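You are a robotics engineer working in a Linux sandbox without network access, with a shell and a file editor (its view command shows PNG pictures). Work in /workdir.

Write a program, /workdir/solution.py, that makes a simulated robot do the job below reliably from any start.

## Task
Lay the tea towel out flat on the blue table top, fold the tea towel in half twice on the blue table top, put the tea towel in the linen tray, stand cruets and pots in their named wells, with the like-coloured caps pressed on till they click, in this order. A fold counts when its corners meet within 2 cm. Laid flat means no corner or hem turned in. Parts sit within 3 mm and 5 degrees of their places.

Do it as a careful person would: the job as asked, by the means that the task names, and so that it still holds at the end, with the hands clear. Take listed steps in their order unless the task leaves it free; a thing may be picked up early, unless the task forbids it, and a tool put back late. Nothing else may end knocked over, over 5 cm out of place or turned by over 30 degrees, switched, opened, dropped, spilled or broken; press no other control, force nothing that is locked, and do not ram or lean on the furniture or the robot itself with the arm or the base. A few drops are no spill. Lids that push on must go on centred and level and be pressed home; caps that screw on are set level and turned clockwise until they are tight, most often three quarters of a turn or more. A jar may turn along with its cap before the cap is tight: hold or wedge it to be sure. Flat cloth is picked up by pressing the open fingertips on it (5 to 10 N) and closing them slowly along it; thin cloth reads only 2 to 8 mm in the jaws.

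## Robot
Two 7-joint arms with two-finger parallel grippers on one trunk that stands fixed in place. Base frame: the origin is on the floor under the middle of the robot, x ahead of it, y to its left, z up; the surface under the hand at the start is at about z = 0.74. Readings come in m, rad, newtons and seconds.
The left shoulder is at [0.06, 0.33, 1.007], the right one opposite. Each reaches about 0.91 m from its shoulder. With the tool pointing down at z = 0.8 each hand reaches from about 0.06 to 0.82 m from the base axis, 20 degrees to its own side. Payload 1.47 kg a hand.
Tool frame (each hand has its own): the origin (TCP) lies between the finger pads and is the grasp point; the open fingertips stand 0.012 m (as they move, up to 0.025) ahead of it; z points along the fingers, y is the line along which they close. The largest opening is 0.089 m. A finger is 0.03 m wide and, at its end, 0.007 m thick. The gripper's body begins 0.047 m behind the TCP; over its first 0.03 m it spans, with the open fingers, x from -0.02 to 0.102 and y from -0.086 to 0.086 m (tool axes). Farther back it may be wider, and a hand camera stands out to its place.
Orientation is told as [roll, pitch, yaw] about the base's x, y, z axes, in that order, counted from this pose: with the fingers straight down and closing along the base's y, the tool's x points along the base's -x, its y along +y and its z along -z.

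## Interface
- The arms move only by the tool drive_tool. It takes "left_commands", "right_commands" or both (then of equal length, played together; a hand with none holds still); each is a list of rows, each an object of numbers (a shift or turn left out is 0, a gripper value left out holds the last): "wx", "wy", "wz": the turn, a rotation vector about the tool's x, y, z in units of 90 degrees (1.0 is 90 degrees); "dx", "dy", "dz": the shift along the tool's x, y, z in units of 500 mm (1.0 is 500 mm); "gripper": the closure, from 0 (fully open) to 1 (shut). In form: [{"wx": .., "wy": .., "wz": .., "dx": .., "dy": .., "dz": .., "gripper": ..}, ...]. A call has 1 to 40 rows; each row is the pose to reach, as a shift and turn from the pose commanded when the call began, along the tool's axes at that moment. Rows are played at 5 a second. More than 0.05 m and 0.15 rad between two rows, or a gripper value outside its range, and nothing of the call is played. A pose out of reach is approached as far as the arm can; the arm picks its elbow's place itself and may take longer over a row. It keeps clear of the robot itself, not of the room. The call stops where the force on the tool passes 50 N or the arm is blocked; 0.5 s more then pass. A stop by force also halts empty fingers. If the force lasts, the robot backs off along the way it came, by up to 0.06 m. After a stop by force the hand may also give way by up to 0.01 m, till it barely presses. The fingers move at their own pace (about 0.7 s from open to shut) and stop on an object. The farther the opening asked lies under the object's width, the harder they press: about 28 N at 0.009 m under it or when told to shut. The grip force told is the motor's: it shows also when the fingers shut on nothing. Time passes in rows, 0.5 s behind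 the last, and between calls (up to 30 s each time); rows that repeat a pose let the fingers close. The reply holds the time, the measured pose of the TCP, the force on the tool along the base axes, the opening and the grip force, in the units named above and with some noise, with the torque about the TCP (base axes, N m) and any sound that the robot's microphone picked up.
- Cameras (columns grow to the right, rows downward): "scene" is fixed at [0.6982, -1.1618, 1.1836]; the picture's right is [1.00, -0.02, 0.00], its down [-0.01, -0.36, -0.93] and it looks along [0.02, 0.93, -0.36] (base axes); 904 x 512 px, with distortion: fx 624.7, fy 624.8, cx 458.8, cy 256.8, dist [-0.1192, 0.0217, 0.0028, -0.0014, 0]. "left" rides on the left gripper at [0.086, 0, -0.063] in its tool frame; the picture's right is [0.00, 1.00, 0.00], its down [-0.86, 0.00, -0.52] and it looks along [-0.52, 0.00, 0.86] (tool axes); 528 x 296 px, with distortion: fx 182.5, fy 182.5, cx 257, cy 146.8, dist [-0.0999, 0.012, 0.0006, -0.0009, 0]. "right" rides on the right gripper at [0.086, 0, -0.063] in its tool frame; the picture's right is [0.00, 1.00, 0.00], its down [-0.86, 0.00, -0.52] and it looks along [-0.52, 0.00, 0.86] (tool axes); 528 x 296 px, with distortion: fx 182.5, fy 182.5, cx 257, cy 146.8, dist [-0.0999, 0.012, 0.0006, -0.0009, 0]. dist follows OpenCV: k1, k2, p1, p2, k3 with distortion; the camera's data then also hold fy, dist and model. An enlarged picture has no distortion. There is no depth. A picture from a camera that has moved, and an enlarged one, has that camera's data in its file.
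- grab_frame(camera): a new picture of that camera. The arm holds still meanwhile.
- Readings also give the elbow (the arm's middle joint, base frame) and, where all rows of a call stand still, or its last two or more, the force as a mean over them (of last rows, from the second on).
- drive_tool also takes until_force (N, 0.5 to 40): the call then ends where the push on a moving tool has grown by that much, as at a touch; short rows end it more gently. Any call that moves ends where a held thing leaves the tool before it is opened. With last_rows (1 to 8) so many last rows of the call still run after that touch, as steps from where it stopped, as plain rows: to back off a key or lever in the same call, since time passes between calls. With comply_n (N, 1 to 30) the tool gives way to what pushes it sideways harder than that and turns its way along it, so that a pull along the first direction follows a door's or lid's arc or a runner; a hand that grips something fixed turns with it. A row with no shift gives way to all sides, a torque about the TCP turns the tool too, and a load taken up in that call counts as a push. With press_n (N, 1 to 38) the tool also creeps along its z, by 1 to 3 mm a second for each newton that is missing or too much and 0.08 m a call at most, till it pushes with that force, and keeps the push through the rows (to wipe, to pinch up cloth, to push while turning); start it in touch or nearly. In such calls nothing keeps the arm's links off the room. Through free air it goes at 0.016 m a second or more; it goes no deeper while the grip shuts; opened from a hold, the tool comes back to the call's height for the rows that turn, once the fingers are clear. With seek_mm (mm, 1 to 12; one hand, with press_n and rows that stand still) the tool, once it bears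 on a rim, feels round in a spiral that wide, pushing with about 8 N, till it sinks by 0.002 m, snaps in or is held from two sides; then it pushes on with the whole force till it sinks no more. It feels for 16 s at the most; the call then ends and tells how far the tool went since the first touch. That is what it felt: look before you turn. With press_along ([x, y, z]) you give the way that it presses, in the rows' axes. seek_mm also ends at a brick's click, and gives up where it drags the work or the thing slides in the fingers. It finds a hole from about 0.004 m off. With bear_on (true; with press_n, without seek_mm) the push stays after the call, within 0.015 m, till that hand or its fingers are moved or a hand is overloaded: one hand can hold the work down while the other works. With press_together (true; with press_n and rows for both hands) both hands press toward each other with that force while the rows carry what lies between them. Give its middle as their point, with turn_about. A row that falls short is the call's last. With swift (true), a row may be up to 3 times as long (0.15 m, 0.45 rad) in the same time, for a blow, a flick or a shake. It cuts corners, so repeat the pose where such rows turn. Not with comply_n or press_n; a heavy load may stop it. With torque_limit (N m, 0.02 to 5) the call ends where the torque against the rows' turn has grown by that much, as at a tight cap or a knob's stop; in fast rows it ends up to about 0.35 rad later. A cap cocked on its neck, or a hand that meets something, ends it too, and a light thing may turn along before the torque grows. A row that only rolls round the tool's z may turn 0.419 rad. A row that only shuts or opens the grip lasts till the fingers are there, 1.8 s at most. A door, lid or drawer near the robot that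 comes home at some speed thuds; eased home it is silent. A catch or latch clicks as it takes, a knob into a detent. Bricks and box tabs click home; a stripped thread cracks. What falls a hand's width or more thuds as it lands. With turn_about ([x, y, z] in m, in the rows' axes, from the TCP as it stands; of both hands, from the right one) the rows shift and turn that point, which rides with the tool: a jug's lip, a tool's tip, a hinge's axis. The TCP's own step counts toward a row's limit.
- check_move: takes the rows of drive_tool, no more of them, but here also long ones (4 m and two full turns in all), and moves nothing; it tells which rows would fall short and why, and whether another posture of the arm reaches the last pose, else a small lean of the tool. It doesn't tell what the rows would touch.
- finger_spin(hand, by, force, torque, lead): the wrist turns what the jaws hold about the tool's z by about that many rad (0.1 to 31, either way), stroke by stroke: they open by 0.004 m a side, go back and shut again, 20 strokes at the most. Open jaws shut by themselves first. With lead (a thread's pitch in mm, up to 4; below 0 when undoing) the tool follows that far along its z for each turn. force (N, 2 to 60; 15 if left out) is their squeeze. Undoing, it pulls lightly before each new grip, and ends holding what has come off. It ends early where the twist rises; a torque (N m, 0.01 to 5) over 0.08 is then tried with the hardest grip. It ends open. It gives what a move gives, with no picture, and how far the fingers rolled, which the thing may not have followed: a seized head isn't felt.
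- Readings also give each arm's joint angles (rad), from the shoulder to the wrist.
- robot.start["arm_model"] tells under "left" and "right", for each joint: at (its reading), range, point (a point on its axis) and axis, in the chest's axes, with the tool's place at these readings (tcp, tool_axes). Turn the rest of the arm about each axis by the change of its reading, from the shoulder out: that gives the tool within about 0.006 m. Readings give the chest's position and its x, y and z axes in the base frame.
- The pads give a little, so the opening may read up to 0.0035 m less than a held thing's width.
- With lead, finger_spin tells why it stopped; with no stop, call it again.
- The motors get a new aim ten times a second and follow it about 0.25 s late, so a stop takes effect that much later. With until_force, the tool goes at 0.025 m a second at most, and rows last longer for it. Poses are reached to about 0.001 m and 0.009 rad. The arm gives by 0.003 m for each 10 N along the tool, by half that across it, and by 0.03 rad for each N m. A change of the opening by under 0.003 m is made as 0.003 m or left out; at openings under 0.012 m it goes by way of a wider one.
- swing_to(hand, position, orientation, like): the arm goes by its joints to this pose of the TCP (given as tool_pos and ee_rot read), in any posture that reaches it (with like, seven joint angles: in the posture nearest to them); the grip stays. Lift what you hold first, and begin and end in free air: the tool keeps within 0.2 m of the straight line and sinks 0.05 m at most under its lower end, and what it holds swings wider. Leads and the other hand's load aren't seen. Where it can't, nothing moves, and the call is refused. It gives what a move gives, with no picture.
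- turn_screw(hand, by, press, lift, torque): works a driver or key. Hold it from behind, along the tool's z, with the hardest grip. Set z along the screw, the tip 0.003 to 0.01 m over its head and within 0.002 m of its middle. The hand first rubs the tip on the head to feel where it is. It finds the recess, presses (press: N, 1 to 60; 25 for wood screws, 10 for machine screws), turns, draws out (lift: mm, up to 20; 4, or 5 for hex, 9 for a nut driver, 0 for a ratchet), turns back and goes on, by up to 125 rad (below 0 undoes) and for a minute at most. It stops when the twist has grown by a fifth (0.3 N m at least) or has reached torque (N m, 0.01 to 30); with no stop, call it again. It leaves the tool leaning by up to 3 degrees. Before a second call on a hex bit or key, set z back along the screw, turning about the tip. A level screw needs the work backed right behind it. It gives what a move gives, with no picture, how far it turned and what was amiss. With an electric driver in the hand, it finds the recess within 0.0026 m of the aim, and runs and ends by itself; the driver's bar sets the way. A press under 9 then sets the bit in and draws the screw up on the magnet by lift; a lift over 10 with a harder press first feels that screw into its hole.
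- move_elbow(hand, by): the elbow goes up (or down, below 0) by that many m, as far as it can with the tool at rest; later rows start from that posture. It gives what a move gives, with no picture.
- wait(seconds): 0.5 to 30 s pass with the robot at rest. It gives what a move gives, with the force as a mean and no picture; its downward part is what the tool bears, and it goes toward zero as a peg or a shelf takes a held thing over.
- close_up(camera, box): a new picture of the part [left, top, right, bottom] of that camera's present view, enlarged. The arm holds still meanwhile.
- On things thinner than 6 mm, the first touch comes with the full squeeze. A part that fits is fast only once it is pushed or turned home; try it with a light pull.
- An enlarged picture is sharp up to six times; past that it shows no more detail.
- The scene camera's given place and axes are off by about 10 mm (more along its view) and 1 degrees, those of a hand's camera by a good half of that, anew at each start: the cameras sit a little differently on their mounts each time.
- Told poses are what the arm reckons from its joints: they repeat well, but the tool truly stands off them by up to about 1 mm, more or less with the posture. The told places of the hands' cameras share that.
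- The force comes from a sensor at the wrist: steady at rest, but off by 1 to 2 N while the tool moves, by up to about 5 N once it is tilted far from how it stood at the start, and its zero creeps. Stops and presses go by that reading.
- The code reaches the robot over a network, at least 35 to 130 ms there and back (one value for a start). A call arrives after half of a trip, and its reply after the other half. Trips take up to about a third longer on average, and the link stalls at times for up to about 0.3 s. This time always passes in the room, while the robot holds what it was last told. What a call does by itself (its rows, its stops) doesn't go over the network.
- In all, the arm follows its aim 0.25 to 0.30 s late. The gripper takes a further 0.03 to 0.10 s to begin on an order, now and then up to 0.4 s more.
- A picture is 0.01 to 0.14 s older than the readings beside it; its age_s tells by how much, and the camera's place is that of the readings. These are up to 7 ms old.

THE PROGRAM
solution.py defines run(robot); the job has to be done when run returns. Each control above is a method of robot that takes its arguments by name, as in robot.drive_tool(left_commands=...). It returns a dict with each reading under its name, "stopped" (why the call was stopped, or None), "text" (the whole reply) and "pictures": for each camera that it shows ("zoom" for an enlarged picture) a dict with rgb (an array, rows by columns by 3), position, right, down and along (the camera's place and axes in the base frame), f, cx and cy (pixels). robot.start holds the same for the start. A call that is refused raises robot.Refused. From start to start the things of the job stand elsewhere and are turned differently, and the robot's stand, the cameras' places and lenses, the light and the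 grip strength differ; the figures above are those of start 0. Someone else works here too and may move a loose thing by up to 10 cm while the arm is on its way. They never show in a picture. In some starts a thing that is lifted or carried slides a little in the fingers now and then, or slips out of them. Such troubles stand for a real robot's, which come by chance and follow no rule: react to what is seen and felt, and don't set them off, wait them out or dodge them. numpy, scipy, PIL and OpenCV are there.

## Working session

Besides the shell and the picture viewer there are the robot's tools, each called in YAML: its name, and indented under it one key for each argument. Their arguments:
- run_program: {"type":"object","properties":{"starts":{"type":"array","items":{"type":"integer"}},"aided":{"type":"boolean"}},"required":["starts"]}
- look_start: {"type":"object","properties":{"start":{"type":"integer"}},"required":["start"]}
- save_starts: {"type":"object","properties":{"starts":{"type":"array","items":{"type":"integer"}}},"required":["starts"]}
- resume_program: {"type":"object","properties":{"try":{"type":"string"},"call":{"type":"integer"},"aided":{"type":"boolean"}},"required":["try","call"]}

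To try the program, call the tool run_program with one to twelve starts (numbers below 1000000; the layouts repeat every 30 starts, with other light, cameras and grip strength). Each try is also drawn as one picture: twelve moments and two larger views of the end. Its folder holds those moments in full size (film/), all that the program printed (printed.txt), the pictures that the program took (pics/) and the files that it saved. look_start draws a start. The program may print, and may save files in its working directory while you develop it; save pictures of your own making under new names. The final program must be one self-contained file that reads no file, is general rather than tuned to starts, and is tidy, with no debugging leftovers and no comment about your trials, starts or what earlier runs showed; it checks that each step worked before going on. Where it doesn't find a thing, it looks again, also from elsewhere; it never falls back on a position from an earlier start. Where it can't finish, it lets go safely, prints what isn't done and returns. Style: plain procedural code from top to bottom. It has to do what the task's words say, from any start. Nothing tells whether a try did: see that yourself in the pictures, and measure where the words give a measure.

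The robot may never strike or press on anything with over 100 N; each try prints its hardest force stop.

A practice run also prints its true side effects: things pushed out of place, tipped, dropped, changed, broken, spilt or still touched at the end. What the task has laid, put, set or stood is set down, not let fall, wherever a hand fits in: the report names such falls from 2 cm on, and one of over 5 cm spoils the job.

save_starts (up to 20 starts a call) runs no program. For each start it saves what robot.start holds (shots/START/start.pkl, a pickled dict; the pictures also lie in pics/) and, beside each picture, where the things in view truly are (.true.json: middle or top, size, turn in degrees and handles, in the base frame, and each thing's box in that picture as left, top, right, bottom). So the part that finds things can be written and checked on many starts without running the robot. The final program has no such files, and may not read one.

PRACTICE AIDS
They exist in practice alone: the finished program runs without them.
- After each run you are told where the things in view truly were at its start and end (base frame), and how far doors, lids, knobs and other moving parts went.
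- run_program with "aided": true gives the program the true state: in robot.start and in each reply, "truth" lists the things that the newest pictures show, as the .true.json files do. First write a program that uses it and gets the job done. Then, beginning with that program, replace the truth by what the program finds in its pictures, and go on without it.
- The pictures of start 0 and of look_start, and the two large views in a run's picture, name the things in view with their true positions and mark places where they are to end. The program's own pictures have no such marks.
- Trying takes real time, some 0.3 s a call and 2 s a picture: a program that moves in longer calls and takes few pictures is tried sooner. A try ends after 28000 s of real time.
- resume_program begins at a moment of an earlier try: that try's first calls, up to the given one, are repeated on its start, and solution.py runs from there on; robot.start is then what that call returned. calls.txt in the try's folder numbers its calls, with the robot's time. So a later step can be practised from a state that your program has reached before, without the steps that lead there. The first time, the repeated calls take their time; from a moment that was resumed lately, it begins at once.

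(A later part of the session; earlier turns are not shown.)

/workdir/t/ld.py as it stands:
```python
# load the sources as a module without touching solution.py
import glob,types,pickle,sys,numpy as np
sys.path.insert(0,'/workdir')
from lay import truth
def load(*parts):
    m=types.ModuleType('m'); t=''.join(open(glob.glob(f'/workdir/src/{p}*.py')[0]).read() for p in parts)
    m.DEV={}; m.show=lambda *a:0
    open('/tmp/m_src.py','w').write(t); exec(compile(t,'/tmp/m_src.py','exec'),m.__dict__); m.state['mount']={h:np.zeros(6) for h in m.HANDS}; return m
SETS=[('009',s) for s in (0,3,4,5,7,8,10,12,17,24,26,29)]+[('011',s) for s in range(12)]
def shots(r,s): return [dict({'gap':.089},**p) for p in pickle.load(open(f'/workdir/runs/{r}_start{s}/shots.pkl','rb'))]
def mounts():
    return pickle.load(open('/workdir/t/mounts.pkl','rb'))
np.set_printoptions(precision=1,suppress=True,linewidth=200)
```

```bash
cd /workdir && cat src/50_items.py
```

```text
# ---------------------------------------------------------------- cruets, pots and caps: planning

CAP_SEAT = 0.09
CRUET_OF = {"green cap": "oil cruet", "purple cap": "vinegar cruet"}


def hand_points(gap):
    """Points on the fingers, the gripper's body and its camera, in the tool's axes."""
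    fingers = [(x, side * (gap / 2 + out), z) for z, thick in ((0.025, 0.007), (0.005, 0.012), (-0.015, 0.02), (-0.035, 0.035))
               for out in (0, thick) for x in (-0.015, 0, 0.015) for side in (-1, 1)]
    body = [(x, y, z) for x, z in ((-0.02, -0.047), (0.02, -0.047), (-0.038, -0.08), (-0.045, -0.13))
            for y in np.linspace(-0.075, 0.075, 7)]
    camera = [(x, y, -0.047) for x in (0.05, 0.075, 0.102) for y in (-0.025, 0, 0.025)]
    return np.array(fingers + body + camera)


def room_for(points, skipped):
    """How far points stay from the stand, the tray, a heaped towel and the small things that are not skipped."""
    heights = points[:, 2] - TABLE_Z
    gaps = [np.maximum(clear_of(points, state[kind], size), heights - height)
            for kind, size, height in (("stand", STAND_SIZE, STAND_HEIGHT - 0.006), ("tray", TRAY_SIZE, TRAY_HEIGHT))]
    if len(state["heap"]):
        gaps.append(np.maximum(np.linalg.norm(points[:, None, :2] - state["heap"], axis=-1).min(axis=1), heights - 0.03) + 0.003)
    for name, place in state["things"].items():
        shape, apart = SHAPE[name], np.linalg.norm(points[:, :2] - place, axis=1)
        if name not in skipped:
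            gaps += [np.maximum(apart - shape["radius"], heights - shape["shoulder"] - 0.01),
                     np.maximum(apart - CAP["radius"], heights - shape["height"] - 0.009)]
    return float(np.min(gaps))


def grasp_pose(name, foot, azimuth, tilt):
    """The pose in which the hand holds a thing whose foot is at this point."""
    axes, angle = attitude(azimuth, tilt), math.radians(tilt)
    height = SHAPE[name]["grip"] + 0.01 * math.cos(angle) + 0.015 * math.sin(angle)
    return foot + [0, 0, height] - (FINGERTIP - 0.01) * axes[:, 2], axes


def foot_of(name):
    return above(state["things"][name], floor_at(state["things"][name]))


def open_gap(name):
    return 2 * SHAPE[name]["radius"] + 0.016


def plan_move(name, goal):
    """The lean with which to move a thing, and the azimuths at which to take it and to set it down."""
    points = hand_points(open_gap(name))

    def best_side(foot, tilt):
        options = [(-1.0, 0)]
        for azimuth in range(-120, 121, 15):
            pose = grasp_pose(name, foot, azimuth, tilt)
            if not (too_far("right", raised(pose, max(0.04, TABLE_Z + 0.15 - pose[0][2])), 0.625) or too_near("right", pose)):
                room = min(room_for(pose[0] + points @ pose[1].T, [name]), 0.01)
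                options.append((room - 1e-5 * abs(azimuth - outward("right", foot)), azimuth))
        return max(options)

    plans = [(tilt, best_side(foot_of(name), tilt), best_side(goal, tilt)) for tilt in range(0, 51, 5)]
    tilt, taking, setting = max(plans, key=lambda plan: min(plan[1][0], plan[2][0]) - 5e-5 * plan[0])
    print("PLAN", name, tilt, np.round(taking[0] * 1000), taking[1], np.round(setting[0] * 1000), setting[1])  #dev
    if min(taking[0], setting[0]) < -0.006:
        raise Trouble(f"there is no room to move the {name}")
    return tilt, taking[1], setting[1]


def carrying_way(name, start, end, radius):
    """Poses that take a held thing from over one pose to over another, no higher than what lies between asks."""
    foot = ring(state["things"][name], radius + 0.004, floor_at(state["things"][name]))
    points = np.vstack([hand_points(2 * SHAPE[name]["radius"]), (foot - start[0]) @ start[1]])
    for lift in np.arange(0.02, 0.15, 0.01):
        way = [raised(pose, max(start[0][2] + lift, end[0][2] + 0.035) - pose[0][2]) for pose in (start, end)]
        poses = [between(*way, share) for share in np.linspace(0, 1, 30)]
        if room_for(np.vstack([position + points @ axes.T for position, axes in poses]), [name]) > 0.014:
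            break
    return way


def clear_spot(name, reach):
    """The place, this far from the shoulder, at which the leaning hand has most room."""
    places = table_points(0.02, 0.08)
    places = places[(np.abs(np.linalg.norm(places - SHOULDER["right"][:2], axis=1) - reach) < 0.02) & (places[:, 1] < 0.05)]
    return max(places, key=lambda place: room_for(np.array([above(place + along * heading(outward("right", place)), 0)
                                                            for along in np.arange(-0.15, 0.16, 0.05)]), [name]))


# ---------------------------------------------------------------- cruets, pots and caps: handling

def holds(name):
    return abs(gap_of("right") - 2 * SHAPE[name]["radius"] + 0.001) < 0.005


def height_over(pose):
    return pose_of("right")[0][2] - pose[0][2]


def relocate(name):
    """Search the table, and then the stand, for a thing that is no longer where it was."""
    try:
        return search("right", name, lambda views: find_thing(views, name, least=0.45), [snapshot("right")])
    except Trouble:
        fly({"right": view_pose("right", state["stand"][0] - [0.1, 0], 0.3)})
        return search("right", name, lambda views: find_thing(views, name, floor=STAND_HEIGHT), [snapshot("right")])


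def examine(name):
    """Look at a thing from overhead, searching for it if need be; gives the way its top end points."""
    for _ in range(3):
        place = state["things"][name]
        fly({"right": view_pose("right", place, 0.27)}, gap=FULL_GAP)
        picture = enlargement("right", ring(place, 0.13))
        DEV.setdefault("shots", []).append(dict(picture, tag="exam " + name, truth=DEV.get("truth"), state={k: state[k] for k in ("mount", "blue", "table", "tray", "stand", "wells")}, things=dict(state["things"])))  #dev
        rough = find_thing([picture], name, place, 0.06, 0.4, floor_at(place))
        found = None if rough is None else fit_resting(picture, name, rough)
        print("EXAM", name, found, DEV.get("score"), DEV.get("rest"), found and miss(name, found[0]))  #dev
        if found:
            state["things"][name] = found[0]
            return found[1]
        state["things"][name] = relocate(name)
    raise Trouble(f"the {name} is not to be seen")


def grasp(name, pose, clearance):
    """Sink round a thing from this far above the pose that holds it, and close the jaws."""
    travel({"right": [raised(pose, clearance)]}, gap=open_gap(name))
    if travel({"right": [pose]}, step=0.005, until_force=5):
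        raise Trouble(f"the fingers met something on their way round the {name}")
    play({"right": [(pose, 2 * SHAPE[name]["radius"] + 0.004)] * 2})
    set_gap(["right"], 2 * SHAPE[name]["radius"] - 0.01)
    if not holds(name):
        raise Trouble(f"the {name} is not in the fingers")
    state["taken"] = pose


def bring(name, end, radius):
    """Carry the held thing, which is this wide round its middle, to just over the pose that sets it down."""
    way = carrying_way(name, pose_of("right"), end, radius)
    for poses, step in ((way[:1], 0.012), (way[1:] + [raised(end, 0.034)], 0.035)):
        travel({"right": poses}, step=step)
        if not holds(name):
            raise Slipped(f"the {name} has slipped out of the fingers")


def fetch(name, goal):
    """Pick up a standing thing and bring it over its goal; gives the pose that sets it down there."""
    tilt, taking, setting = plan_move(name, goal)
    fly({"right": raised(grasp_pose(name, foot_of(name), taking, tilt), 0.08)}, gap=open_gap(name))
    place = measure(close_view("right", name), name)
    print("SEEN", name, None if place is None else miss(name, place))  #dev
    if place is None or distance(place, state["things"][name]) > 0.01:
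        raise Trouble(f"the {name} has moved")
    state["things"][name] = place
    grasp(name, grasp_pose(name, foot_of(name), taking, tilt), SHAPE[name]["height"] - SHAPE[name]["grip"] + 0.01)
    end = grasp_pose(name, goal, setting, tilt)
    bring(name, end, SHAPE[name]["radius"])
    return end


def lower_till_touch(pose):
    """Sink gently to a little under a pose; true if the hand met something."""
    return travel({"right": [raised(pose, height_over(pose)), raised(pose, -0.006)]}, step=0.0022, until_force=4)


def press_down(force, **options):
    """Push straight down with a force and ease off again; true if a click was heard."""
    pose, heard = pose_of("right"), ""
    for push in (dict(options, press_n=force), {"press_n": 2}):
        heard += str(play({"right": [(pose_of("right"), None)] * 10}, press_along=(-pose[1][2]).tolist(), **push).get("heard"))
    print("PRESS", force, options, heard, (pose_of("right")[0] - pose[0]) * 1000)  #dev
    return "snap" in heard or "click" in heard


def release(name, place):
    play({"right": [(raised(pose_of("right"), 0.001), open_gap(name) - 0.006)] * 4})
    state["things"][name], state["taken"] = place[:2], None
    travel({"right": [raised(pose_of("right"), SHAPE[name]["height"] - SHAPE[name]["grip"] + 0.015)]}, step=0.03)


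def move_on_table(name, place):
    lower_till_touch(fetch(name, above(place, 0)))
    release(name, place)


def take_back(name):
    """Set a thing that is still in the fingers down where it was taken, and lift the hand clear."""
    start, state["taken"] = state["taken"], None
    if start and gap_of("right") > 2 * SHAPE[name]["radius"] - 0.009:
        travel({"right": carrying_way(name, start, pose_of("right"), SHAPE[name]["radius"])[::-1]}, step=0.025)
        lower_till_touch(start)
    set_gap(["right"], open_gap(name))
    rest("right")


def toppled_grip(name, place, top, axes):
    """The pose with these axes that holds the body of a thing that lies, or stands either way up, at this place."""
    shape = SHAPE[name]
    point = above(place, floor_at(place) + (shape["height"] / 2 if top[2] else shape["radius"])) - 0.008 * (shape is CRUET) * top
    return point - (FINGERTIP + 0.0125 - shape["radius"]) * axes[:, 2], axes


def shift_toppled(name, top, goal):
    """Take a thing that is not upright to another place as it is, and turn its top end outward as far as the wrist allows."""
    place, straight = state["things"][name], outward("right", goal)
    azimuth = straight if top[2] else bearing(top)
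    if abs(wrap(azimuth - straight)) > (90 if SHAPE[name] is CAP else 125):
        azimuth, straight = wrap(azimuth + 180), straight - 110 * (SHAPE[name] is not CAP)
    start = toppled_grip(name, place, top, tip_pose("right", above(place, SAFE_HEIGHT), azimuth)[1])
    points = start[0] + hand_points(open_gap(name)) @ start[1].T
    lift = max(0.0, TABLE_Z + 0.002 - points[:, 2].min())
    shifts = [share * SHAPE[name]["height"] * top * [1, 1, 0] + lift * UP for share in (0, -0.12, 0.12, -0.24)]
    start = start[0] + max(shifts, key=lambda shift: min(room_for(points + shift, [name]), 0.003)), start[1]
    turn = about_z(straight - azimuth)
    end = above(goal, 0) + turn @ (start[0] - foot_of(name)), turn @ start[1]
    fly({"right": raised(start, 0.06)}, gap=open_gap(name))
    grasp(name, start, 0.04)
    bring(name, end, SHAPE[name]["height"] / 2)
    lower_till_touch(end)
    release(name, goal)


def tip_over(name, top):
    """Give a thing a quarter turn that raises the end which points outward and turns its foot outward."""
    place = state["things"][name]
    azimuth = outward("right", place) + (0 if top[2] else wrap(bearing(top) - outward("right", place), 180))
    goal = place + 0.06 * heading(azimuth)
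    start = toppled_grip(name, place, top, attitude(azimuth, -28))
    end = toppled_grip(name, goal, np.append(heading(azimuth), 0) if top[2] else UP, attitude(azimuth, 59))
    fly({"right": raised(start, 0.06)}, gap=open_gap(name))
    grasp(name, start, 0.04)
    bring(name, end, SHAPE[name]["radius"])
    lower_till_touch(end)
    release(name, goal)
    travel({"right": [tip_pose("right", above(place, 0.17), azimuth)]})
    rest("right")


def set_upright(name, top):
    """Take the next step toward standing a toppled thing up again."""
    place, spot_with_room = state["things"][name], clear_spot(name, 0.52)
    askew = not top[2] and abs(wrap(bearing(top) - outward("right", place), 180 if SHAPE[name] is CAP else 360)) > 25
    if askew or distance(place, spot_with_room) > 0.035:
        shift_toppled(name, top, spot_with_room)
    else:
        tip_over(name, top)


def persist(name, step):
    """Look at a thing and do a step with it, again and again till the step tells that it has worked."""
    for _ in range(16):
        top = examine(name)
        try:
            if step(name, top):
                return
        except Trouble as trouble:
            print(f"Trying again: {trouble}.")
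            report("retry"); peek(state["things"][name], 130)  #dev
            take_back(name)
    raise Trouble(f"the {name} could not be put in its place")


# ---------------------------------------------------------------- filling the stand

def seat(name):
    """Where the foot of a thing belongs."""
    return spot(state["stand"], *state["wells"][CRUET_OF.get(name, name)], WELL_FLOOR + CAP_SEAT * (name in CRUET_OF))


def locate_stand():
    """Measure the stand from above and read which well is which."""
    for _ in range(4):
        centre = state["stand"][0]
        fly({"right": view_pose("right", centre, 0.28)}, gap=FULL_GAP)
        picture = enlargement("right", ring(centre, 0.125, STAND_HEIGHT))
        DEV.setdefault("shots", []).append(dict(picture, tag="stand", truth=DEV.get("truth"), mount=state["mount"], blue=state["blue"]))  #dev
        rough = state["stand"] if state["wells"] else find_stand([picture])
        if rough is not None:
            if not state["wells"]:
                rough, state["wells"] = read_labels(picture, fit_stand(picture, rough)[0])
            place, sharpness = fit_stand(picture, rough)
            print("STAND", miss("wooden cruet stand", place[0]), round(sharpness, 2), round(place[1], 1))  #dev
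            if sharpness > 0.25:
                state["stand"] = place
                state["things"].update({name: seat(name)[:2] for name in state["done"] if name in SHAPE})
                return
        state["wells"] = None
        state["stand"] = search("right", "cruet stand", find_stand, [snapshot("right")])
    raise Trouble("the cruet stand could not be measured")


def work_in(name, end):
    """Lower a held thing into its seat, letting the hand give way to the rim; true if it sinks all the way."""
    if not lower_till_touch(end):
        raise Trouble(f"the seat of the {name} is not where it was")
    print("TOUCH", name, round(height_over(end) * 1000, 1))  #dev
    for options in ({"comply_n": 1}, {"comply_n": 1}, {"seek_mm": 6}):
        if height_over(end) > 0.005:
            press_down(8, **options)
    return height_over(end) <= 0.005


def press_top(name, force):
    """Press on a thing in its seat with the shut fingertips; true if its top is then as low as it should be."""
    top = seat(name) + SHAPE[name]["height"] * UP
    position, axes = tip_pose("right", top, outward("right", top), level=True)
    pose = position + 0.015 * axes[:, 0] * (axes[2, 0] > 0.04), axes
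    fly({"right": raised(pose, 0.03)}, gap=0.0)
    touched = lower_till_touch(pose)
    print("TOP", name, touched, round(height_over(pose) * 1000, 1))  #dev
    clicked = touched and height_over(pose) < 0.012 and press_down(force)
    low = touched and height_over(pose) < 0.003
    print("TOP", name, clicked, round(height_over(pose) * 1000, 1))  #dev
    travel({"right": [raised(pose, 0.04)]}, step=0.02)
    return clicked or low


def stand_in_well(name, goal):
    if distance(state["things"][name], goal) < 0.006 and press_top(name, 4):
        return True
    sunk = work_in(name, fetch(name, goal))
    release(name, goal)
    if DEV.get("top"): print("CHECK", press_top(name, 4))  #dev
    return sunk or press_top(name, 4)


def put_cap_on(name, goal):
    origin = state["things"][name]
    on_neck = work_in(name, fetch(name, goal))
    clicked = press_down(22)
    if not (on_neck or clicked):
        raise Trouble(f"the {name} does not go on")
    release(name, goal)
    if DEV.get("top"): print("CHECK", press_top(name, 34))  #dev
    if not (clicked or press_top(name, 34)):
        state["things"][name] = origin
        raise Trouble(f"the {name} has not clicked home")
    return True


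def put_in_place(name, top):
    """Take a thing to its seat, or a step toward that: upright first, and farther out where the hand has to lean far."""
    if top[2] < 1:
        return set_upright(name, top)
    locate_stand()
    goal, reach = seat(name), distance(state["things"][name], SHOULDER["right"])
    if reach < 0.6 and plan_move(name, goal)[0] > 5 + 40 * reach:
        return move_on_table(name, clear_spot(name, 0.66))
    return put_cap_on(name, goal) if name in CRUET_OF else stand_in_well(name, goal)


def fill_stand():
    """Stand the pots and cruets in their wells, the farther one of each pair first, and cap the cruets."""
    rest("left")
    locate_stand()
    for pair in (("salt pot", "pepper pot"), ("oil cruet", "vinegar cruet"), CRUET_OF):
        for name in sorted(pair, key=lambda name: -distance(seat(name), SHOULDER["right"])):
            persist(name, put_in_place)
            state["done"].append(name)
            report(name)  #dev


# ---------------------------------------------------------------- making room for the towel

def plan_bay():
    """The place, between tray and stand, in which the towel is to be spread."""
    others = [rectangle(state[kind][0], size, state[kind][1]) for kind, size in (("tray", TRAY_SIZE), ("stand", STAND_SIZE))]

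    def merit(place):
        outline = rectangle(place[0] + TOWEL_LENGTH / 2 * heading(place[1]), (TOWEL_LENGTH, TOWEL_WIDTH), place[1])
        room = [separation(outline, other) for other in others]
        reach = max(distance(outline[3], SHOULDER["left"]), distance(outline[2], SHOULDER["right"]))
        return min(*room, 0.04) + 0.1 * min(*room, 0.08) - 0.001 * abs(place[1]) - 0.02 * abs(place[0][1]) - max(0.0, reach - 0.88)

    front = max(state["table"][0][0] + 0.025, 0.31)
    state["bay"] = max(((np.array([front + TOWEL_WIDTH / 2 * abs(heading(yaw)[1]), y]), yaw)
                        for yaw in range(-16, 17, 4) for y in np.arange(-0.2, 0.2, 0.01)), key=merit)


def out_of_the_way(name, places):
    """By how much a thing standing at these places would be out of the way of the work on the towel."""
    margin = {0.02: 0.06, 0.06: 0.085, 0.102: 0.16}[SHAPE[name]["height"]]
    room = clear_of(places, (bay(0.2, 0)[:2], state["bay"][1]), (0.7, TOWEL_WIDTH))
    return np.minimum(room, np.linalg.norm(places[:, None] - state["heap"], axis=-1).min(axis=1) + 0.02) - margin


def park(name, top):
    """Move a thing that is in the towel's way over to the right."""
    here = state["things"][name]
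    if out_of_the_way(name, here[None])[0] > -0.01:
        return True
    places = table_points(0.01, 0.04 if top[2] else 0.07)
    reach = np.linalg.norm(places - SHOULDER["right"][:2], axis=1)
    places = places[(reach > 0.3) & (reach < 0.72) & (places[:, 1] < bay(0.2, 0)[1])]
    apart = np.min([np.linalg.norm(places - place, axis=1) - 0.07 for other, place in state["things"].items() if other != name]
                   + [clear_of(places, state["stand"], STAND_SIZE) - 0.055], axis=0) - 0.03 * (not top[2])
    merit = 2 * np.minimum(apart, 0) + np.minimum(out_of_the_way(name, places), 0) + 0.1 * np.minimum(apart, 0.03)
    goal = places[np.argmax(merit - 0.02 * np.linalg.norm(places - here, axis=1))]
    if top[2] < 1:
        shift_toppled(name, top, goal)
    else:
        move_on_table(name, goal)
    return True


def make_room():
    for name in sorted(SHAPE, key=lambda name: (-SHAPE[name]["height"], state["things"][name][1])):
        if out_of_the_way(name, state["things"][name][None])[0] < -0.01:
            persist(name, park)
```

```bash
cd /workdir && for s in 75 88 95 108 112; do echo "== $s"; grep -E "^(STAGE|The towel is not|FIT|MATCH|STRIPE|span|Stopped|OVERHANG|AIM|FAR)" runs/070_start$s/log.txt | cut -c1-150 | sed 's/np.float64//g'; done
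```

```text
== 75
STAGE flatten
The towel is not done: stopped in row 16 (right hand): the held thing left the tool; the commanded pose is now the measured one.
STAGE flatten
span 0.37206292169151906 [0.0061, 0.0029]
span 0.48795684134287 [0.0019, 0.0029]
span 0.5115336260927096 [0.0019, 0.0016]
span 0.5039480483833159 [0.0016, 0.0024]
span 0.22637529015365726 [0.0024, 0.0024]
FIT [461. 306.] [458. 466. 307. 313.] [11. 12. 13. 18.] [-14.   1.]
MATCH [[470, -13], [459, -17]] max 567
STAGE fold1
STRIPE -5.7
STRIPE -3.7
FIT [233. 313.] [234. 235. 309. 320.] [6. 9. 6. 7.] [-7.  2.]
MATCH [[1, -14], [2, -10]] max 326
STAGE fold2
OVERHANG [(9.7), (8.3)] {'left': (0.3135021924972534), 'right': (0.3210022449493408)} {'left': np.float32(0.04
MATCH [[15, 1], [10, 3]] max 327
FAR left [ 4.  -3.5]
FAR right [-5. -2.]
AIM 0.8484799057620336 0.115205556
FIT [155. 233.] [152. 161. 235. 246.] [13.  1.  5.  5.] [-10.   4.]
MATCH [[11, 2], [-17, 1]] max 17
STAGE tray
OVERHANG [(8.2)] {'left': (0.23250162601470942)} {'left': np.float32(-0.010083853)} 0.32974999999999793
MATCH [[2, -11], [2, 18]] max 19
FIT [160. 238.] [159. 166. 244. 241.] [7. 2. 1. 4.] [-5.  5.]
MATCH [[-7, 12], [5, -18]] max 25
STAGE items
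MATCH [[-7, 12], [5, -18]] max 25
== 88
STAGE flatten
span 0.5105253884055437 [0.0024, 0.0028]
span 0.540974940474643 [0.0024, 0.0028]
span 0.2266797144711892 [0.0024, 0.0024]
FIT [464. 310.] [468. 464. 315. 317.] [11.  9. 16. 11.] [-13.   3.]
MATCH [[456, -2], [466, -9]] max 557
STAGE fold1
STRIPE -6.1
STRIPE 2.1
FIT [239. 324.] [239. 250. 320. 340.] [ 5. 14.  4.  1.] [-13.  14.]
MATCH [[-32, 23], [6, 22]] max 337
The towel is not done: the corners of the first fold do not meet.
STAGE flatten
span 0.5399006257754944 [0.0024, 0.0024]
span 0.56403672956183 [0.0015, 0.0024]
span 0.22741451162066714 [0.0028, 0.0024]
FIT [464. 311.] [464. 471. 315. 314.] [11. 11. 11.  9.] [-11.   2.]
MATCH [[460, 3], [471, 4]] max 562
STAGE fold1
STRIPE -2.1
STRIPE -6.0
FIT [236. 317.] [241. 236. 315. 325.] [ 9. 10.  7.  3.] [-7.  5.]
MATCH [[5, 17], [-9, 13]] max 327
The towel is not done: the corners of the first fold do not meet.
Stopped: late.
MATCH [[5, 17], [-9, 13]] max 327
== 95
STAGE flatten
span 0.4478024717543989 [0.0025, 0.0029]
span 0.48027653500914796 [0.0025, 0.0021]
span 0.4987794357273636 [0.0025, 0.0021]
span 0.4897297197812006 [0.0025, 0.0025]
span 0.5762759337219312 [0.0025, 0.0025]
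The towel is not done: no corner of the towel lies free.
STAGE flatten
span 0.5064071292979933 [0.0029, 0.0021]
span 0.5856032086188275 [0.0021, 0.0021]
span 0.5485008430052069 [0.0029, 0.0015]
span 0.2269989911928272 [0.0029, 0.0025]
FIT [464. 312.] [467. 467. 314. 315.] [11.  9. 10.  9.] [-12.   0.]
MATCH [[466, -1], [463, -6]] max 561
STAGE fold1
STRIPE -7.0
STRIPE -4.3
FIT [237. 317.] [240. 236. 314. 324.] [ 3.  7. 10.  0.] [-8.  4.]
MATCH [[11, -9], [0, -10]] max 326
STAGE fold2
OVERHANG [(14.2), (11.2)] {'left': (0.3210022449493409), 'right': (0.32400226593017584)} {'left': np.float32(0
MATCH [[9, 11], [10, 0]] max 326
FAR left [ -0.5 -15.5]
FAR right [-18.5  -8. ]
AIM -2.493592670061588 0.11857164
FIT [160. 241.] [162. 165. 241. 247.] [3. 0. 2. 2.] [-2.  6.]
MATCH [[10, 11], [-18, 0]] max 23
STAGE tray
OVERHANG [(11.2)] {'left': (0.24150168895721436)} {'left': np.float32(-0.009399804)} 0.23074999999999785
MATCH [[10, -9], [-1, 18]] max 25
The towel is not done: stopped in row 19 (left hand): the force on the tool passed its limit at 50 N (the readings are from after the stop); the comma
Stopped: late.
MATCH [[-129, -25], [-15, -10]] max 137
== 108
STAGE flatten
span 0.5146513655736324 [0.002, 0.0036]
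span 0.5576021537421493 [0.0017, 0.0028]
span 0.22754990593423605 [0.0025, 0.0028]
FIT [466. 312.] [462. 474. 314. 317.] [13. 10.  8.  9.] [-9.  3.]
MATCH [[-474, -5], [-450, -7]] max 560
STAGE fold1
STRIPE 7.8
STRIPE 8.9
FIT [236. 315.] [240. 237. 312. 321.] [6. 7. 4. 3.] [-5.  3.]
MATCH [[0, -1], [8, -10]] max 317
STAGE fold2
OVERHANG [(8.2), (8.2)] {'left': (0.3180022239685059), 'right': (0.3195022344589234)} {'left': np.float32(0.04
MATCH [[1, 0], [11, 9]] max 316
FAR left [-0.5  1. ]
FAR right [-0.5 -0.5]
AIM 0.7114346003243099 0.11741926
FIT [159. 238.] [158. 163. 239. 249.] [5. 1. 3. 1.] [-3.  6.]
MATCH [[1, 0], [-11, 9]] max 17
STAGE tray
OVERHANG [(12.8)] {'left': (0.24000167846679688)} {'left': np.float32(-0.010197884)} 0.2802499999999979
MATCH [[0, 0], [12, 9]] max 18
FIT [160. 241.] [162. 164. 246. 246.] [2. 1. 2. 2.] [-2.  4.]
MATCH [[1, 0], [-6, -5]] max 17
STAGE items
MATCH [[1, 0], [-6, -5]] max 17
== 112
STAGE flatten
span 0.47137689245391123 [0.0023, 0.0027]
span 0.5300567153316343 [0.0023, 0.0019]
span 0.5257250109852827 [0.0023, 0.0023]
span 0.22598328754364308 [0.0023, 0.0023]
FIT [464. 314.] [462. 474. 317. 317.] [10. 12.  9. 13.] [-14.   4.]
MATCH [[-455, 15], [-470, 8]] max 564
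STAGE fold1
STRIPE 10.6
STRIPE 8.3
FIT [237. 317.] [241. 240. 317. 322.] [5. 7. 0. 1.] [-6.  3.]
MATCH [[-3, 4], [0, 5]] max 321
STAGE fold2
OVERHANG [(11.2), (8.3)] {'left': (0.31800222396850586), 'right': (0.31950223445892334)} {'left': np.float32(0
MATCH [[-4, -3], [-5, 1]] max 321
FAR left [-2.  -0.5]
FAR right [-2.  1.]
AIM 1.0882155201766324 0.11649497
FIT [163. 242.] [164. 165. 242. 251.] [2. 3. 2. 1.] [-2.  6.]
MATCH [[12, -4], [-3, 0]] max 13
The towel is not done: the corners of the second fold do not meet.
STAGE flatten
span 0.2723343696222032 [0.0042, 0.0011]
span 0.603975535717429 [0.0015, 0.0011]
span 0.5570007689197433 [0.0019, 0.0023]
span 0.2263831474984612 [0.0023, 0.0023]
FIT [465. 313.] [465. 472. 317. 315.] [11.  9.  7. 13.] [-11.   2.]
MATCH [[457, 2], [469, 2]] max 559
STAGE fold1
STRIPE -2.4
STRIPE -7.2
FIT [243. 325.] [257. 241. 315. 336.] [13.  5.  3.  5.] [-13.  12.]
MATCH [[34, 31], [-3, 22]] max 338
The towel is not done: the corners of the first fold do not meet.
Stopped: late.
MATCH [[34, 31], [-3, 22]] max 338
```

```bash
cd /workdir && python3 t/mid2.py 070 | cut -c1-200; grep -h STRIPE runs/070_start*/log.txt | tr '\n' ' '; grep -n -B8 -A3 "passed its limit" runs/070_start95/log.txt | cut -c1-260 | head -30
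```

```text
070 102 c L -8.6 R -5.0 c-true  -7.6  -6.5 z [1, 0] bay  0.0 towel -2.9 shear  1.8 lat [[-3,3],[1,3],[5,3]]
070 108 c L  6.6 R  7.8 c-true   5.6  10.3 z [-6, 0] bay  0.0 towel  0.3 shear -0.2 lat [[5,5],[7,5],[11,1]]
070 110 c L -7.9 R -5.0 c-true  -9.1  -8.6 z [-2, -2] bay  0.0 towel -1.5 shear  0.9 lat [[-6,1],[-7,-1],[1,-1]]
070 111 c L -6.0 R -4.1 c-true  -5.7  -6.1 z [2, 1] bay  0.0 towel -1.0 shear  0.7 lat [[0,7],[2,8],[5,4]]
070 112 c L  9.4 R  6.6 c-true  14.7   6.5 z [2, -3] bay  0.0 towel -1.3 shear -1.7 lat [[-9,-6],[-9,-4],[-4,-5]]
070 112 c L -3.3 R -7.5 c-true  -1.5  -8.0 z [28, -4] bay  0.0 towel -0.4 shear -0.4 lat [[32,22],[31,22],[32,22]]
070 74 c L  9.6 R  8.9 c-true   9.3   9.9 z [0, 3] bay  0.0 towel  0.1 shear -1.2 lat [[1,0],[1,2],[-2,-2]]
070 75 c L -6.9 R -5.4 c-true  -9.4 -11.0 z [2, 0] bay  0.0 towel -0.9 shear -1.5 lat [[-14,-21],[-14,-21],[-10,-14]]
070 77 c L -9.6 R -6.9 c-true  -9.3  -6.0 z [2, 0] bay  0.0 towel -1.0 shear  1.2 lat [[-5,-6],[-5,-10],[-1,-2]]
070 86 c L -9.3 R -5.3 c-true  -8.0  -7.1 z [2, 1] bay  0.0 towel -0.8 shear  1.2 lat [[-2,-1],[-2,-1],[2,-1]]
070 87 c L -9.3 R -6.8 c-true  -8.5  -8.5 z [1, -2] bay  0.0 towel -2.7 shear  2.0 lat [[-1,2],[-2,0],[5,2]]
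070 88 c L -8.0 R  1.1 c-true  -7.8  -5.3 z [6, -33] bay  0.0 towel -1.9 shear  1.8 lat [[14,11],[17,16],[22,24]]
070 88 c L -3.0 R -6.3 c-true  -4.3  -7.1 z [-1, -16] bay  0.0 towel  0.0 shear -0.5 lat [[20,24],[21,27],[16,13]]
070 95 c L -8.1 R -5.4 c-true  -7.6  -6.0 z [-1, 7] bay  0.0 towel -0.8 shear  1.0 lat [[-11,-8],[-15,-11],[-10,-10]]
STRIPE -6.8 STRIPE -3.9 STRIPE 7.8 STRIPE 8.9 STRIPE -6.9 STRIPE -4.0 STRIPE -4.9 STRIPE -3.1 STRIPE 10.6 STRIPE 8.3 STRIPE -2.4 STRIPE -7.2 STRIPE 10.7 STRIPE 9.9 STRIPE -5.7 STRIPE -3.7 STRIPE -8.4 STRIPE -5.2 STRIPE -8.2 STRIPE -4.3 STRIPE -8.2 STRIPE -5.8 STRIPE -6.1 STRIPE 2.1 STRIPE -2.1 STRIPE -6.0 STRIPE -7.0 STRIPE -4.3 407-413 swing<scoop t801/2694 L[269,-16,915] F[0,-1,0] g0.0/23 C[[-82,-29,3],[-91,-6,10],[-90,-24,9],[-92,-20,-2]] o0.26
408-414 scoop<put_in_tray t803/2697 L[246,-17,744] F[0,-1,0] g88.0/0 C[[-82,-29,3],[-91,-6,10],[-91,-24,9],[-92,-20,-2]] o0.26
409-415 scoop<put_in_tray t809/2712 L[235,-16,782] F[0,-1,0] g3.6/28 C[[-84,-28,6],[-70,-3,40],[-79,-22,35],[-88,-12,29]] o0.25
410-416 set_gap<scoop t810/2715 L[235,-16,783] F[0,-1,0] g3.6/28 C[[-84,-28,6],[-70,-3,40],[-79,-22,35],[-88,-13,29]] o0.25
411-GRIP [0.0036]
412-418 put_in_tray<put_towel_away t813/2728 L[440,-29,1055] F[0,0,-1] g3.6/28 C[[127,24,89],[135,-16,311],[132,-36,307],[112,-23,309]] o0.11
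413-419 swing<put_in_tray t817/2739 L[365,272,1056] F[0,-1,-1] g3.6/28 C[[85,317,73],[40,351,312],[32,373,308],[62,368,309]] o0.11
414-TRAY (array([0.567, 0.336]), np.float64(23.666666666666668)) (array([0.579, 0.387]), np.float64(-67.0))
415:421 put_in_tray<put_towel_away t823/2756 L[514,569,992] F[-1,-4,0] g3.6/28 STOP stopped in row 19 (left hand): the force on the tool passed its limit at 50 N (the reading C[[204,526,47],[234,637,250],[255,640,248],[253,622,249]] o0.15
416:The towel is not done: stopped in row 19 (left hand): the force on the tool passed its limit at 50 N (the readings are from after the stop); the commanded pose is now the measured one.
417-Stopped: late.
418-423 set_gap<put_down t825/2761 R[371,-519,1120] F[0,0,-1] g88.7/0 C[[206,527,47],[234,637,250],[255,639,248],[253,622,249]] o0.15
419-424 put_down t832/2783 L[639,-50,808] F[0,-1,0] g3.6/28 C[[258,-12,2],[360,18,64],[381,4,56],[375,-9,52]] o0.17
```

```bash
cd /workdir && ls runs | sed 's/_start.*//' | uniq | tr '\n' ' '; cat t/shear.py; python3 t/shear.py 068 070 | cut -c1-220; grep -h "^TRAY" runs/0[67]*/log.txt | grep -v "^TRAY (array([^)]*), [^)]*)) [-0-9]" | sed 's/np.float64//g; s/array//g' | cut -c1-120
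```

```text
002 004 005 006 007 008 009 010 011 012 013 014 015 016 017 018 019 020 021 022 023 024 025 026 027 028 029 030 031 032 033 034 035 036 037 038 039 040 041 042 043 044 045 046 047 048 049 050 051 052 053 054 055 056 057 058 059 060 061 062 063 064 065 066 067 068 069 070 import sys,glob,numpy as np,re
def C(l): return np.array(eval(re.search(r' C(\[\[.*\]\])',l).group(1)))
for run in sys.argv[1:]:
  for d in sorted(glob.glob(f'runs/{run}_start*')):
    L=open(d+'/log.txt').read().split('\n'); spans=[]
    for i,l in enumerate(L):
        if l.startswith('span'):
            s=float(l.split()[1])
            if s>0.5:
                c=next(C(x) for x in L[i::-1] if ' C[' in x); spans.append('%s:%d'%('02' if np.linalg.norm(c[0]-c[2])>np.linalg.norm(c[1]-c[3]) else '13',1000*s))
        if not l.startswith('STAGE fold1'): continue
        c0=C(next(x for x in L[i:] if 'fly<pinch' in x)).astype(float)
        trs=[C(x) for x in L[i:i+20] if 'trail<fold_by_middle' in x and ' C[' in x]
        if len(trs)<3: continue
        def sh(c):
            u=(c[1]-c[0]+c[2]-c[3])[:2]; u=u/np.linalg.norm(u); return [int((c[3]-c[0])[:2]@u),int((c[2]-c[1])[:2]@u)]
        print(d[5:8],d[14:],'flat',sh(c0),'hang',sh(trs[0].astype(float)),'laid',sh(trs[2].astype(float)),'dz',int(trs[0][3,2]-trs[0][0,2]),int(trs[0][2,2]-trs[0][1,2]),' '.join(spans)); spans=[]
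068 70 flat [-8, -3] hang [-23, -14] laid [-23, -23] dz 33 -4 02:530 13:565
068 70 flat [-1, -6] hang [-4, 0] laid [-8, -8] dz 19 -1 02:561 13:525
068 71 flat [-2, 0] hang [0, 0] laid [1, -1] dz -1 0 02:543 13:524
068 72 flat [-5, 2] hang [13, 17] laid [9, 10] dz 0 28 02:556 13:525
068 73 flat [10, 5] hang [-13, -14] laid [-18, -16] dz 35 -6 13:501 13:572 02:529
068 73 flat [9, 10] hang [3, 7] laid [0, 7] dz 0 -10 02:584 13:523
068 76 flat [9, 12] hang [8, 11] laid [11, 7] dz 0 2 13:535 02:527
068 79 flat [1, -5] hang [6, -1] laid [0, 0] dz -1 1 02:563 13:519
068 80 flat [-8, -2] hang [2, 2] laid [2, 0] dz 0 0 02:531 13:516
068 81 flat [-3, -3] hang [-22, -15] laid [-19, -24] dz 31 -5 02:570 13:507
068 81 flat [0, 2] hang [7, 6] laid [4, 1] dz 8 1 02:538 13:560
068 82 flat [0, -10] hang [4, 0] laid [0, 0] dz 1 3 02:509 02:584 13:528
068 82 flat [-5, -15] hang [6, 2] laid [0, 0] dz -1 2 02:582 13:527
068 83 flat [-6, 0] hang [0, 3] laid [1, 0] dz -2 -1 02:592 13:525
068 84 flat [-4, -1] hang [-1, 13] laid [-1, -2] dz 0 -1 02:554 13:526
070 102 flat [-11, -8] hang [-3, 2] laid [-2, -5] dz 0 -1 02:585 13:523
070 108 flat [8, 9] hang [5, 5] laid [0, 10] dz 0 -6 02:514 13:557
070 110 flat [-3, 0] hang [-1, 5] laid [0, 0] dz 2 2 02:502 02:580 13:565
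070 111 flat [-7, -5] hang [-7, 0] laid [-4, -5] dz -1 -2 02:521
070 112 flat [12, 5] hang [8, 5] laid [3, 4] dz 2 -3 13:530 02:525
070 112 flat [2, 2] hang [32, 23] laid [32, 21] dz -28 4 02:603 13:557
070 74 flat [-3, -8] hang [0, 1] laid [-2, -2] dz 3 0 02:547 13:512
070 75 flat [10, 14] hang [20, 14] laid [14, 10] dz 0 -2 13:511 02:503
070 77 flat [-5, 0] hang [5, 4] laid [2, 1] dz 0 -2 02:586 13:525
070 86 flat [-7, -5] hang [0, 1] laid [0, -2] dz -1 -2 02:579 13:528
070 87 flat [-13, -6] hang [-2, 0] laid [-2, -4] dz 2 -1 02:576 13:526
070 88 flat [-3, 3] hang [-13, -14] laid [-24, -21] dz 33 -6 02:510 13:540
070 88 flat [3, 4] hang [20, 24] laid [15, 13] dz 1 16 02:539 13:564
070 95 flat [-4, 0] hang [8, 10] laid [10, 9] dz -7 1 02:576 02:506 02:585 13:548
TRAY (([0.623, 0.226]), 25) None
TRAY (([0.623, 0.226]), 25) None
TRAY (([0.474, 0.238]), 3) None
TRAY (([0.474, 0.238]), 3) None
TRAY (([0.529, 0.239]), -22) None
TRAY (([0.529, 0.239]), -22) None
TRAY (([0.559, 0.203]), 28) None
TRAY (([0.559, 0.203]), 28) None
TRAY (([0.564, 0.334]), 24) None
TRAY (([0.564, 0.334]), 24) None
TRAY (([0.695, 0.412]), 6) None
TRAY (([0.695, 0.412]), 6) None
TRAY (([0.471, 0.424]), 2) None
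TRAY (([0.471, 0.424]), 2) None
TRAY (([0.623, 0.226]), 25) None
TRAY (([0.474, 0.238]), 3) None
TRAY (([0.559, 0.203]), 28) None
TRAY (([0.471, 0.424]), 2) None
TRAY (([0.637, 0.285]), (11.0)) (([0.632, 0.284]), (10.333333333333334))
TRAY (([0.692, 0.449]), (-3.0)) (([0.689, 0.449]), (-2.3333333333333335))
TRAY (([0.632, 0.385]), (-4.666666666666667)) (([0.625, 0.386]), (-4.666666666666667))
TRAY (([0.521, 0.338]), (-4.0)) (([0.517, 0.338]), (-4.0))
TRAY (([0.506, 0.431]), (-9.0)) (([0.501, 0.436]), (-9.333333333333334))
TRAY (([0.695, 0.415]), (5.666666666666666)) (([0.69 , 0.416]), (5.0))
TRAY (([0.472, 0.426]), (2.6666666666666665)) (([0.466, 0.43 ]), (2.6666666666666665))
TRAY (([0.662, 0.258]), (-13.333333333333334)) (([0.658, 0.26 ]), (-13.0))
TRAY (([0.566, 0.336]), 23.7) None
TRAY (([0.566, 0.336]), 23.7) None
TRAY (([0.566, 0.336]), 23.7) None
TRAY (([0.613, 0.305]), (18.0)) (([0.608, 0.306]), (17.666666666666668))
TRAY (([0.675, 0.373]), (-7.0)) (([0.672, 0.373]), (-7.0))
TRAY (([0.625, 0.226]), (26.333333333333332)) (([0.618, 0.226]), (25.333333333333332))
TRAY (([0.595, 0.388]), (-1.0000000000000002)) (([0.592, 0.389]), (-1.0000000000000002))
TRAY (([0.659, 0.33 ]), (20.666666666666668)) (([0.653, 0.328]), (21.666666666666668))
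TRAY (([0.532, 0.243]), (-20.0)) (([0.527, 0.249]), (-20.0))
TRAY (([0.602, 0.486]), (0.6666666666666663)) (([0.594, 0.488]), (0.9999999999999998))
TRAY (([0.659, 0.418]), (-15.666666666666668)) (([0.648, 0.418]), (-15.333333333333334))
TRAY (([0.66 , 0.419]), (-16.0)) (([0.654, 0.42 ]), (-14.0))
TRAY (([0.668, 0.32 ]), (-16.333333333333332)) (([0.664, 0.323]), (-16.333333333333332))
TRAY (([0.678, 0.29 ]), (-12.0)) (([0.673, 0.291]), (-12.666666666666666))
TRAY (([0.625, 0.229]), (25.0)) (([0.619, 0.226]), (25.333333333333332))
TRAY (([0.478, 0.239]), (3.0)) (([0.468, 0.241]), (3.6666666666666665))
TRAY (([0.545, 0.338]), (-16.0)) (([0.538, 0.339]), (-15.333333333333334))
TRAY (([0.6  , 0.486]), (0.33333333333333304)) (([0.593, 0.488]), (0.33333333333333304))
TRAY (([0.657, 0.489]), (3.0)) (([0.653, 0.49 ]), (2.6666666666666665))
TRAY (([0.567, 0.283]), (24.0)) (([0.56 , 0.274]), (24.666666666666668))
TRAY (([0.635, 0.267]), (3.0)) (([0.625, 0.269]), (2.333333333333333))
TRAY (([0.536, 0.307]), (-15.333333333333334)) (([0.532, 0.309]), (-15.666666666666668))
TRAY (([0.642, 0.244]), (-3.0)) (([0.639, 0.244]), (-2.666666666666667))
TRAY (([0.567, 0.336]), (23.666666666666668)) (([0.579, 0.387]), (-67.0))
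```

```bash
cd /workdir && grep -n -A32 "^def find_tray" src/30_find.py; grep -n -A26 "^def fit_outline\|^def best_place\|^def match" src/30_find.py | head -80; ls runs/070_start95/pics | tail -5
```

```text
146:def find_tray(pictures):
147-    return find_wooden(pictures, woodiness(pictures, 0.5), TRAY_SIZE, TRAY_HEIGHT, table_points(0.015, 0.11))
148-
149-
150-def find_stand(pictures):
151-    places, images = table_points(0.01, 0.05), woodiness(pictures, 0.3)
152-    places = tinted(pictures, images, places[clear_of(places, state["tray"], TRAY_SIZE) > 0.06], STAND_HEIGHT)
153-    return find_wooden(pictures, images, STAND_SIZE, STAND_HEIGHT, places)
154-
155-
156-def contrast(picture, image, inner, outer):
157-    """How sharply the image changes between pairs of points, as a mean over each row of pairs."""
158-    (one, seen), (two, _) = sample(picture, image, inner), sample(picture, image, outer)
159-    return mean_seen([(np.sqrt(np.linalg.norm(one - two, axis=-1)), seen)], 0.2)
160-
161-
162-def fit_stand(picture, place):
163-    """The stand's exact place, by where its outline parts wood from table."""
164-    colours, camera = cv2.GaussianBlur(tints(picture)[..., :2], (0, 0), 1.0), camera_of(picture)[0]
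165-    inner, outer = [], []
166-    for normal in np.array([(1, 0), (0, 1), (-1, 0), (0, -1)]):
167-        middle = normal * STAND_SIZE / 2
168-        height = 0.0 if (local(camera, place) - middle) @ normal > 0 else STAND_HEIGHT
169-        for share in np.linspace(-0.058, 0.058, 14):
170-            inner.append([*(middle + share * normal[::-1] - 0.0009 * normal), TABLE_Z + height])
171-            outer.append([*(middle + share * normal[::-1] + 0.0009 * normal), TABLE_Z + height])
172-
173-    best, score = refine(lambda trials: contrast(picture, colours, placed(inner, trials), placed(outer, trials)),
174-                         [*place[0], place[1]], [0.012, 0.012, 8], [0.0015, 0.0015, 1.6])
175-    return (best[:2], best[2]), score
176-
177-
178-def read_labels(picture, place):
470_zoom.png
473_left.json
473_left.png
475_zoom.json
475_zoom.png
```

```bash
cd /workdir && sed -n 95,147p src/30_find.py; ls runs/070_start95/pics | grep left.png | tail -4; python3 - <<'EOF'
import cv2,glob,numpy as np
ims=[]
for s in (95,110,75,87):
    f=sorted(glob.glob(f'/workdir/runs/070_start{s}/pics/*_left.png'))
    ims.append(np.hstack([cv2.imread(x) for x in f[-2:]]))
cv2.imwrite('/workdir/v.png',np.vstack(ims))
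EOF
```

```text
    """The best parameters on ever finer grids round `start`, and their score."""
    best, reach, step = np.array(start, float), np.array(reach, float), np.array(step, float)
    for _ in range(3):
        trials = best + np.array(list(itertools.product(*[np.arange(-r, r + s / 2, s) for r, s in zip(reach, step)])))
        scores = score(trials)
        best, reach, step = trials[np.argmax(scores)], step, step / 3
    return best, scores.max()


def placed(points, trials):
    """A model's points at each of many places (x, y, yaw)."""
    return np.einsum("tij,pj->tpi", about_z(trials[:, 2:]), points) + (trials * [1, 1, 0])[:, None]


def table_points(step, margin=0.0):
    low, high = state["table"]
    return np.stack(np.meshgrid(*[np.arange(a + margin, b - margin, step) for a, b in zip(low, high)]), axis=-1).reshape(-1, 2)


def tinted(pictures, images, places, height):
    """Those of the places at which, at this height, some picture shows the colour."""
    points = np.column_stack([places, np.full(len(places), TABLE_Z + height)])[None]
    return places[np.max([np.prod(sample(picture, image, points), axis=0)[0] for picture, image in zip(pictures, images)], axis=0) > 0.2]


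def woodiness(pictures, chroma):
    """How well each pixel fits wood with this depth of colour."""
    return [likeness(picture, "wood") * ramp(np.linalg.norm(tints(picture)[..., :2], axis=-1), chroma - 0.06, chroma + 0.06)
            for picture in pictures]


def find_wooden(pictures, images, size, height, places):
    """Where among these places a wooden rectangle of this size lies, or None."""
    shares = np.linspace(-1, 1, 5)
    border = np.array([(a, b) for a in shares for b in shares if max(abs(a), abs(b)) == 1])
    inner, outer = [np.array([above(point, height) for margin in margins for point in border * (np.array(size) / 2 + margin)])
                    for margins in ((-0.003, -0.01, -0.025), (0.003, 0.01, 0.025))]

    def score(trials):
        insides, outsides = [[sample(picture, image, placed(points, trials)) for picture, image in zip(pictures, images)]
                             for points in (inner, outer)]
        return mean_seen(insides, 0.7) - mean_seen(outsides)

    trials = np.array([(*place, yaw) for place in places for yaw in range(-90, 90, 10)])
    if len(trials) == 0:
        return None
    best, fit = refine(score, trials[np.argmax(score(trials))], [0.016, 0.016, 9], [0.004, 0.004, 3])
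    DEV["score"] = fit  #dev
    return (best[:2], best[2]) if fit > 0.55 else None


def find_tray(pictures):
    return find_wooden(pictures, woodiness(pictures, 0.5), TRAY_SIZE, TRAY_HEIGHT, table_points(0.015, 0.11))
318_left.png
320_left.png
455_left.png
473_left.png
```

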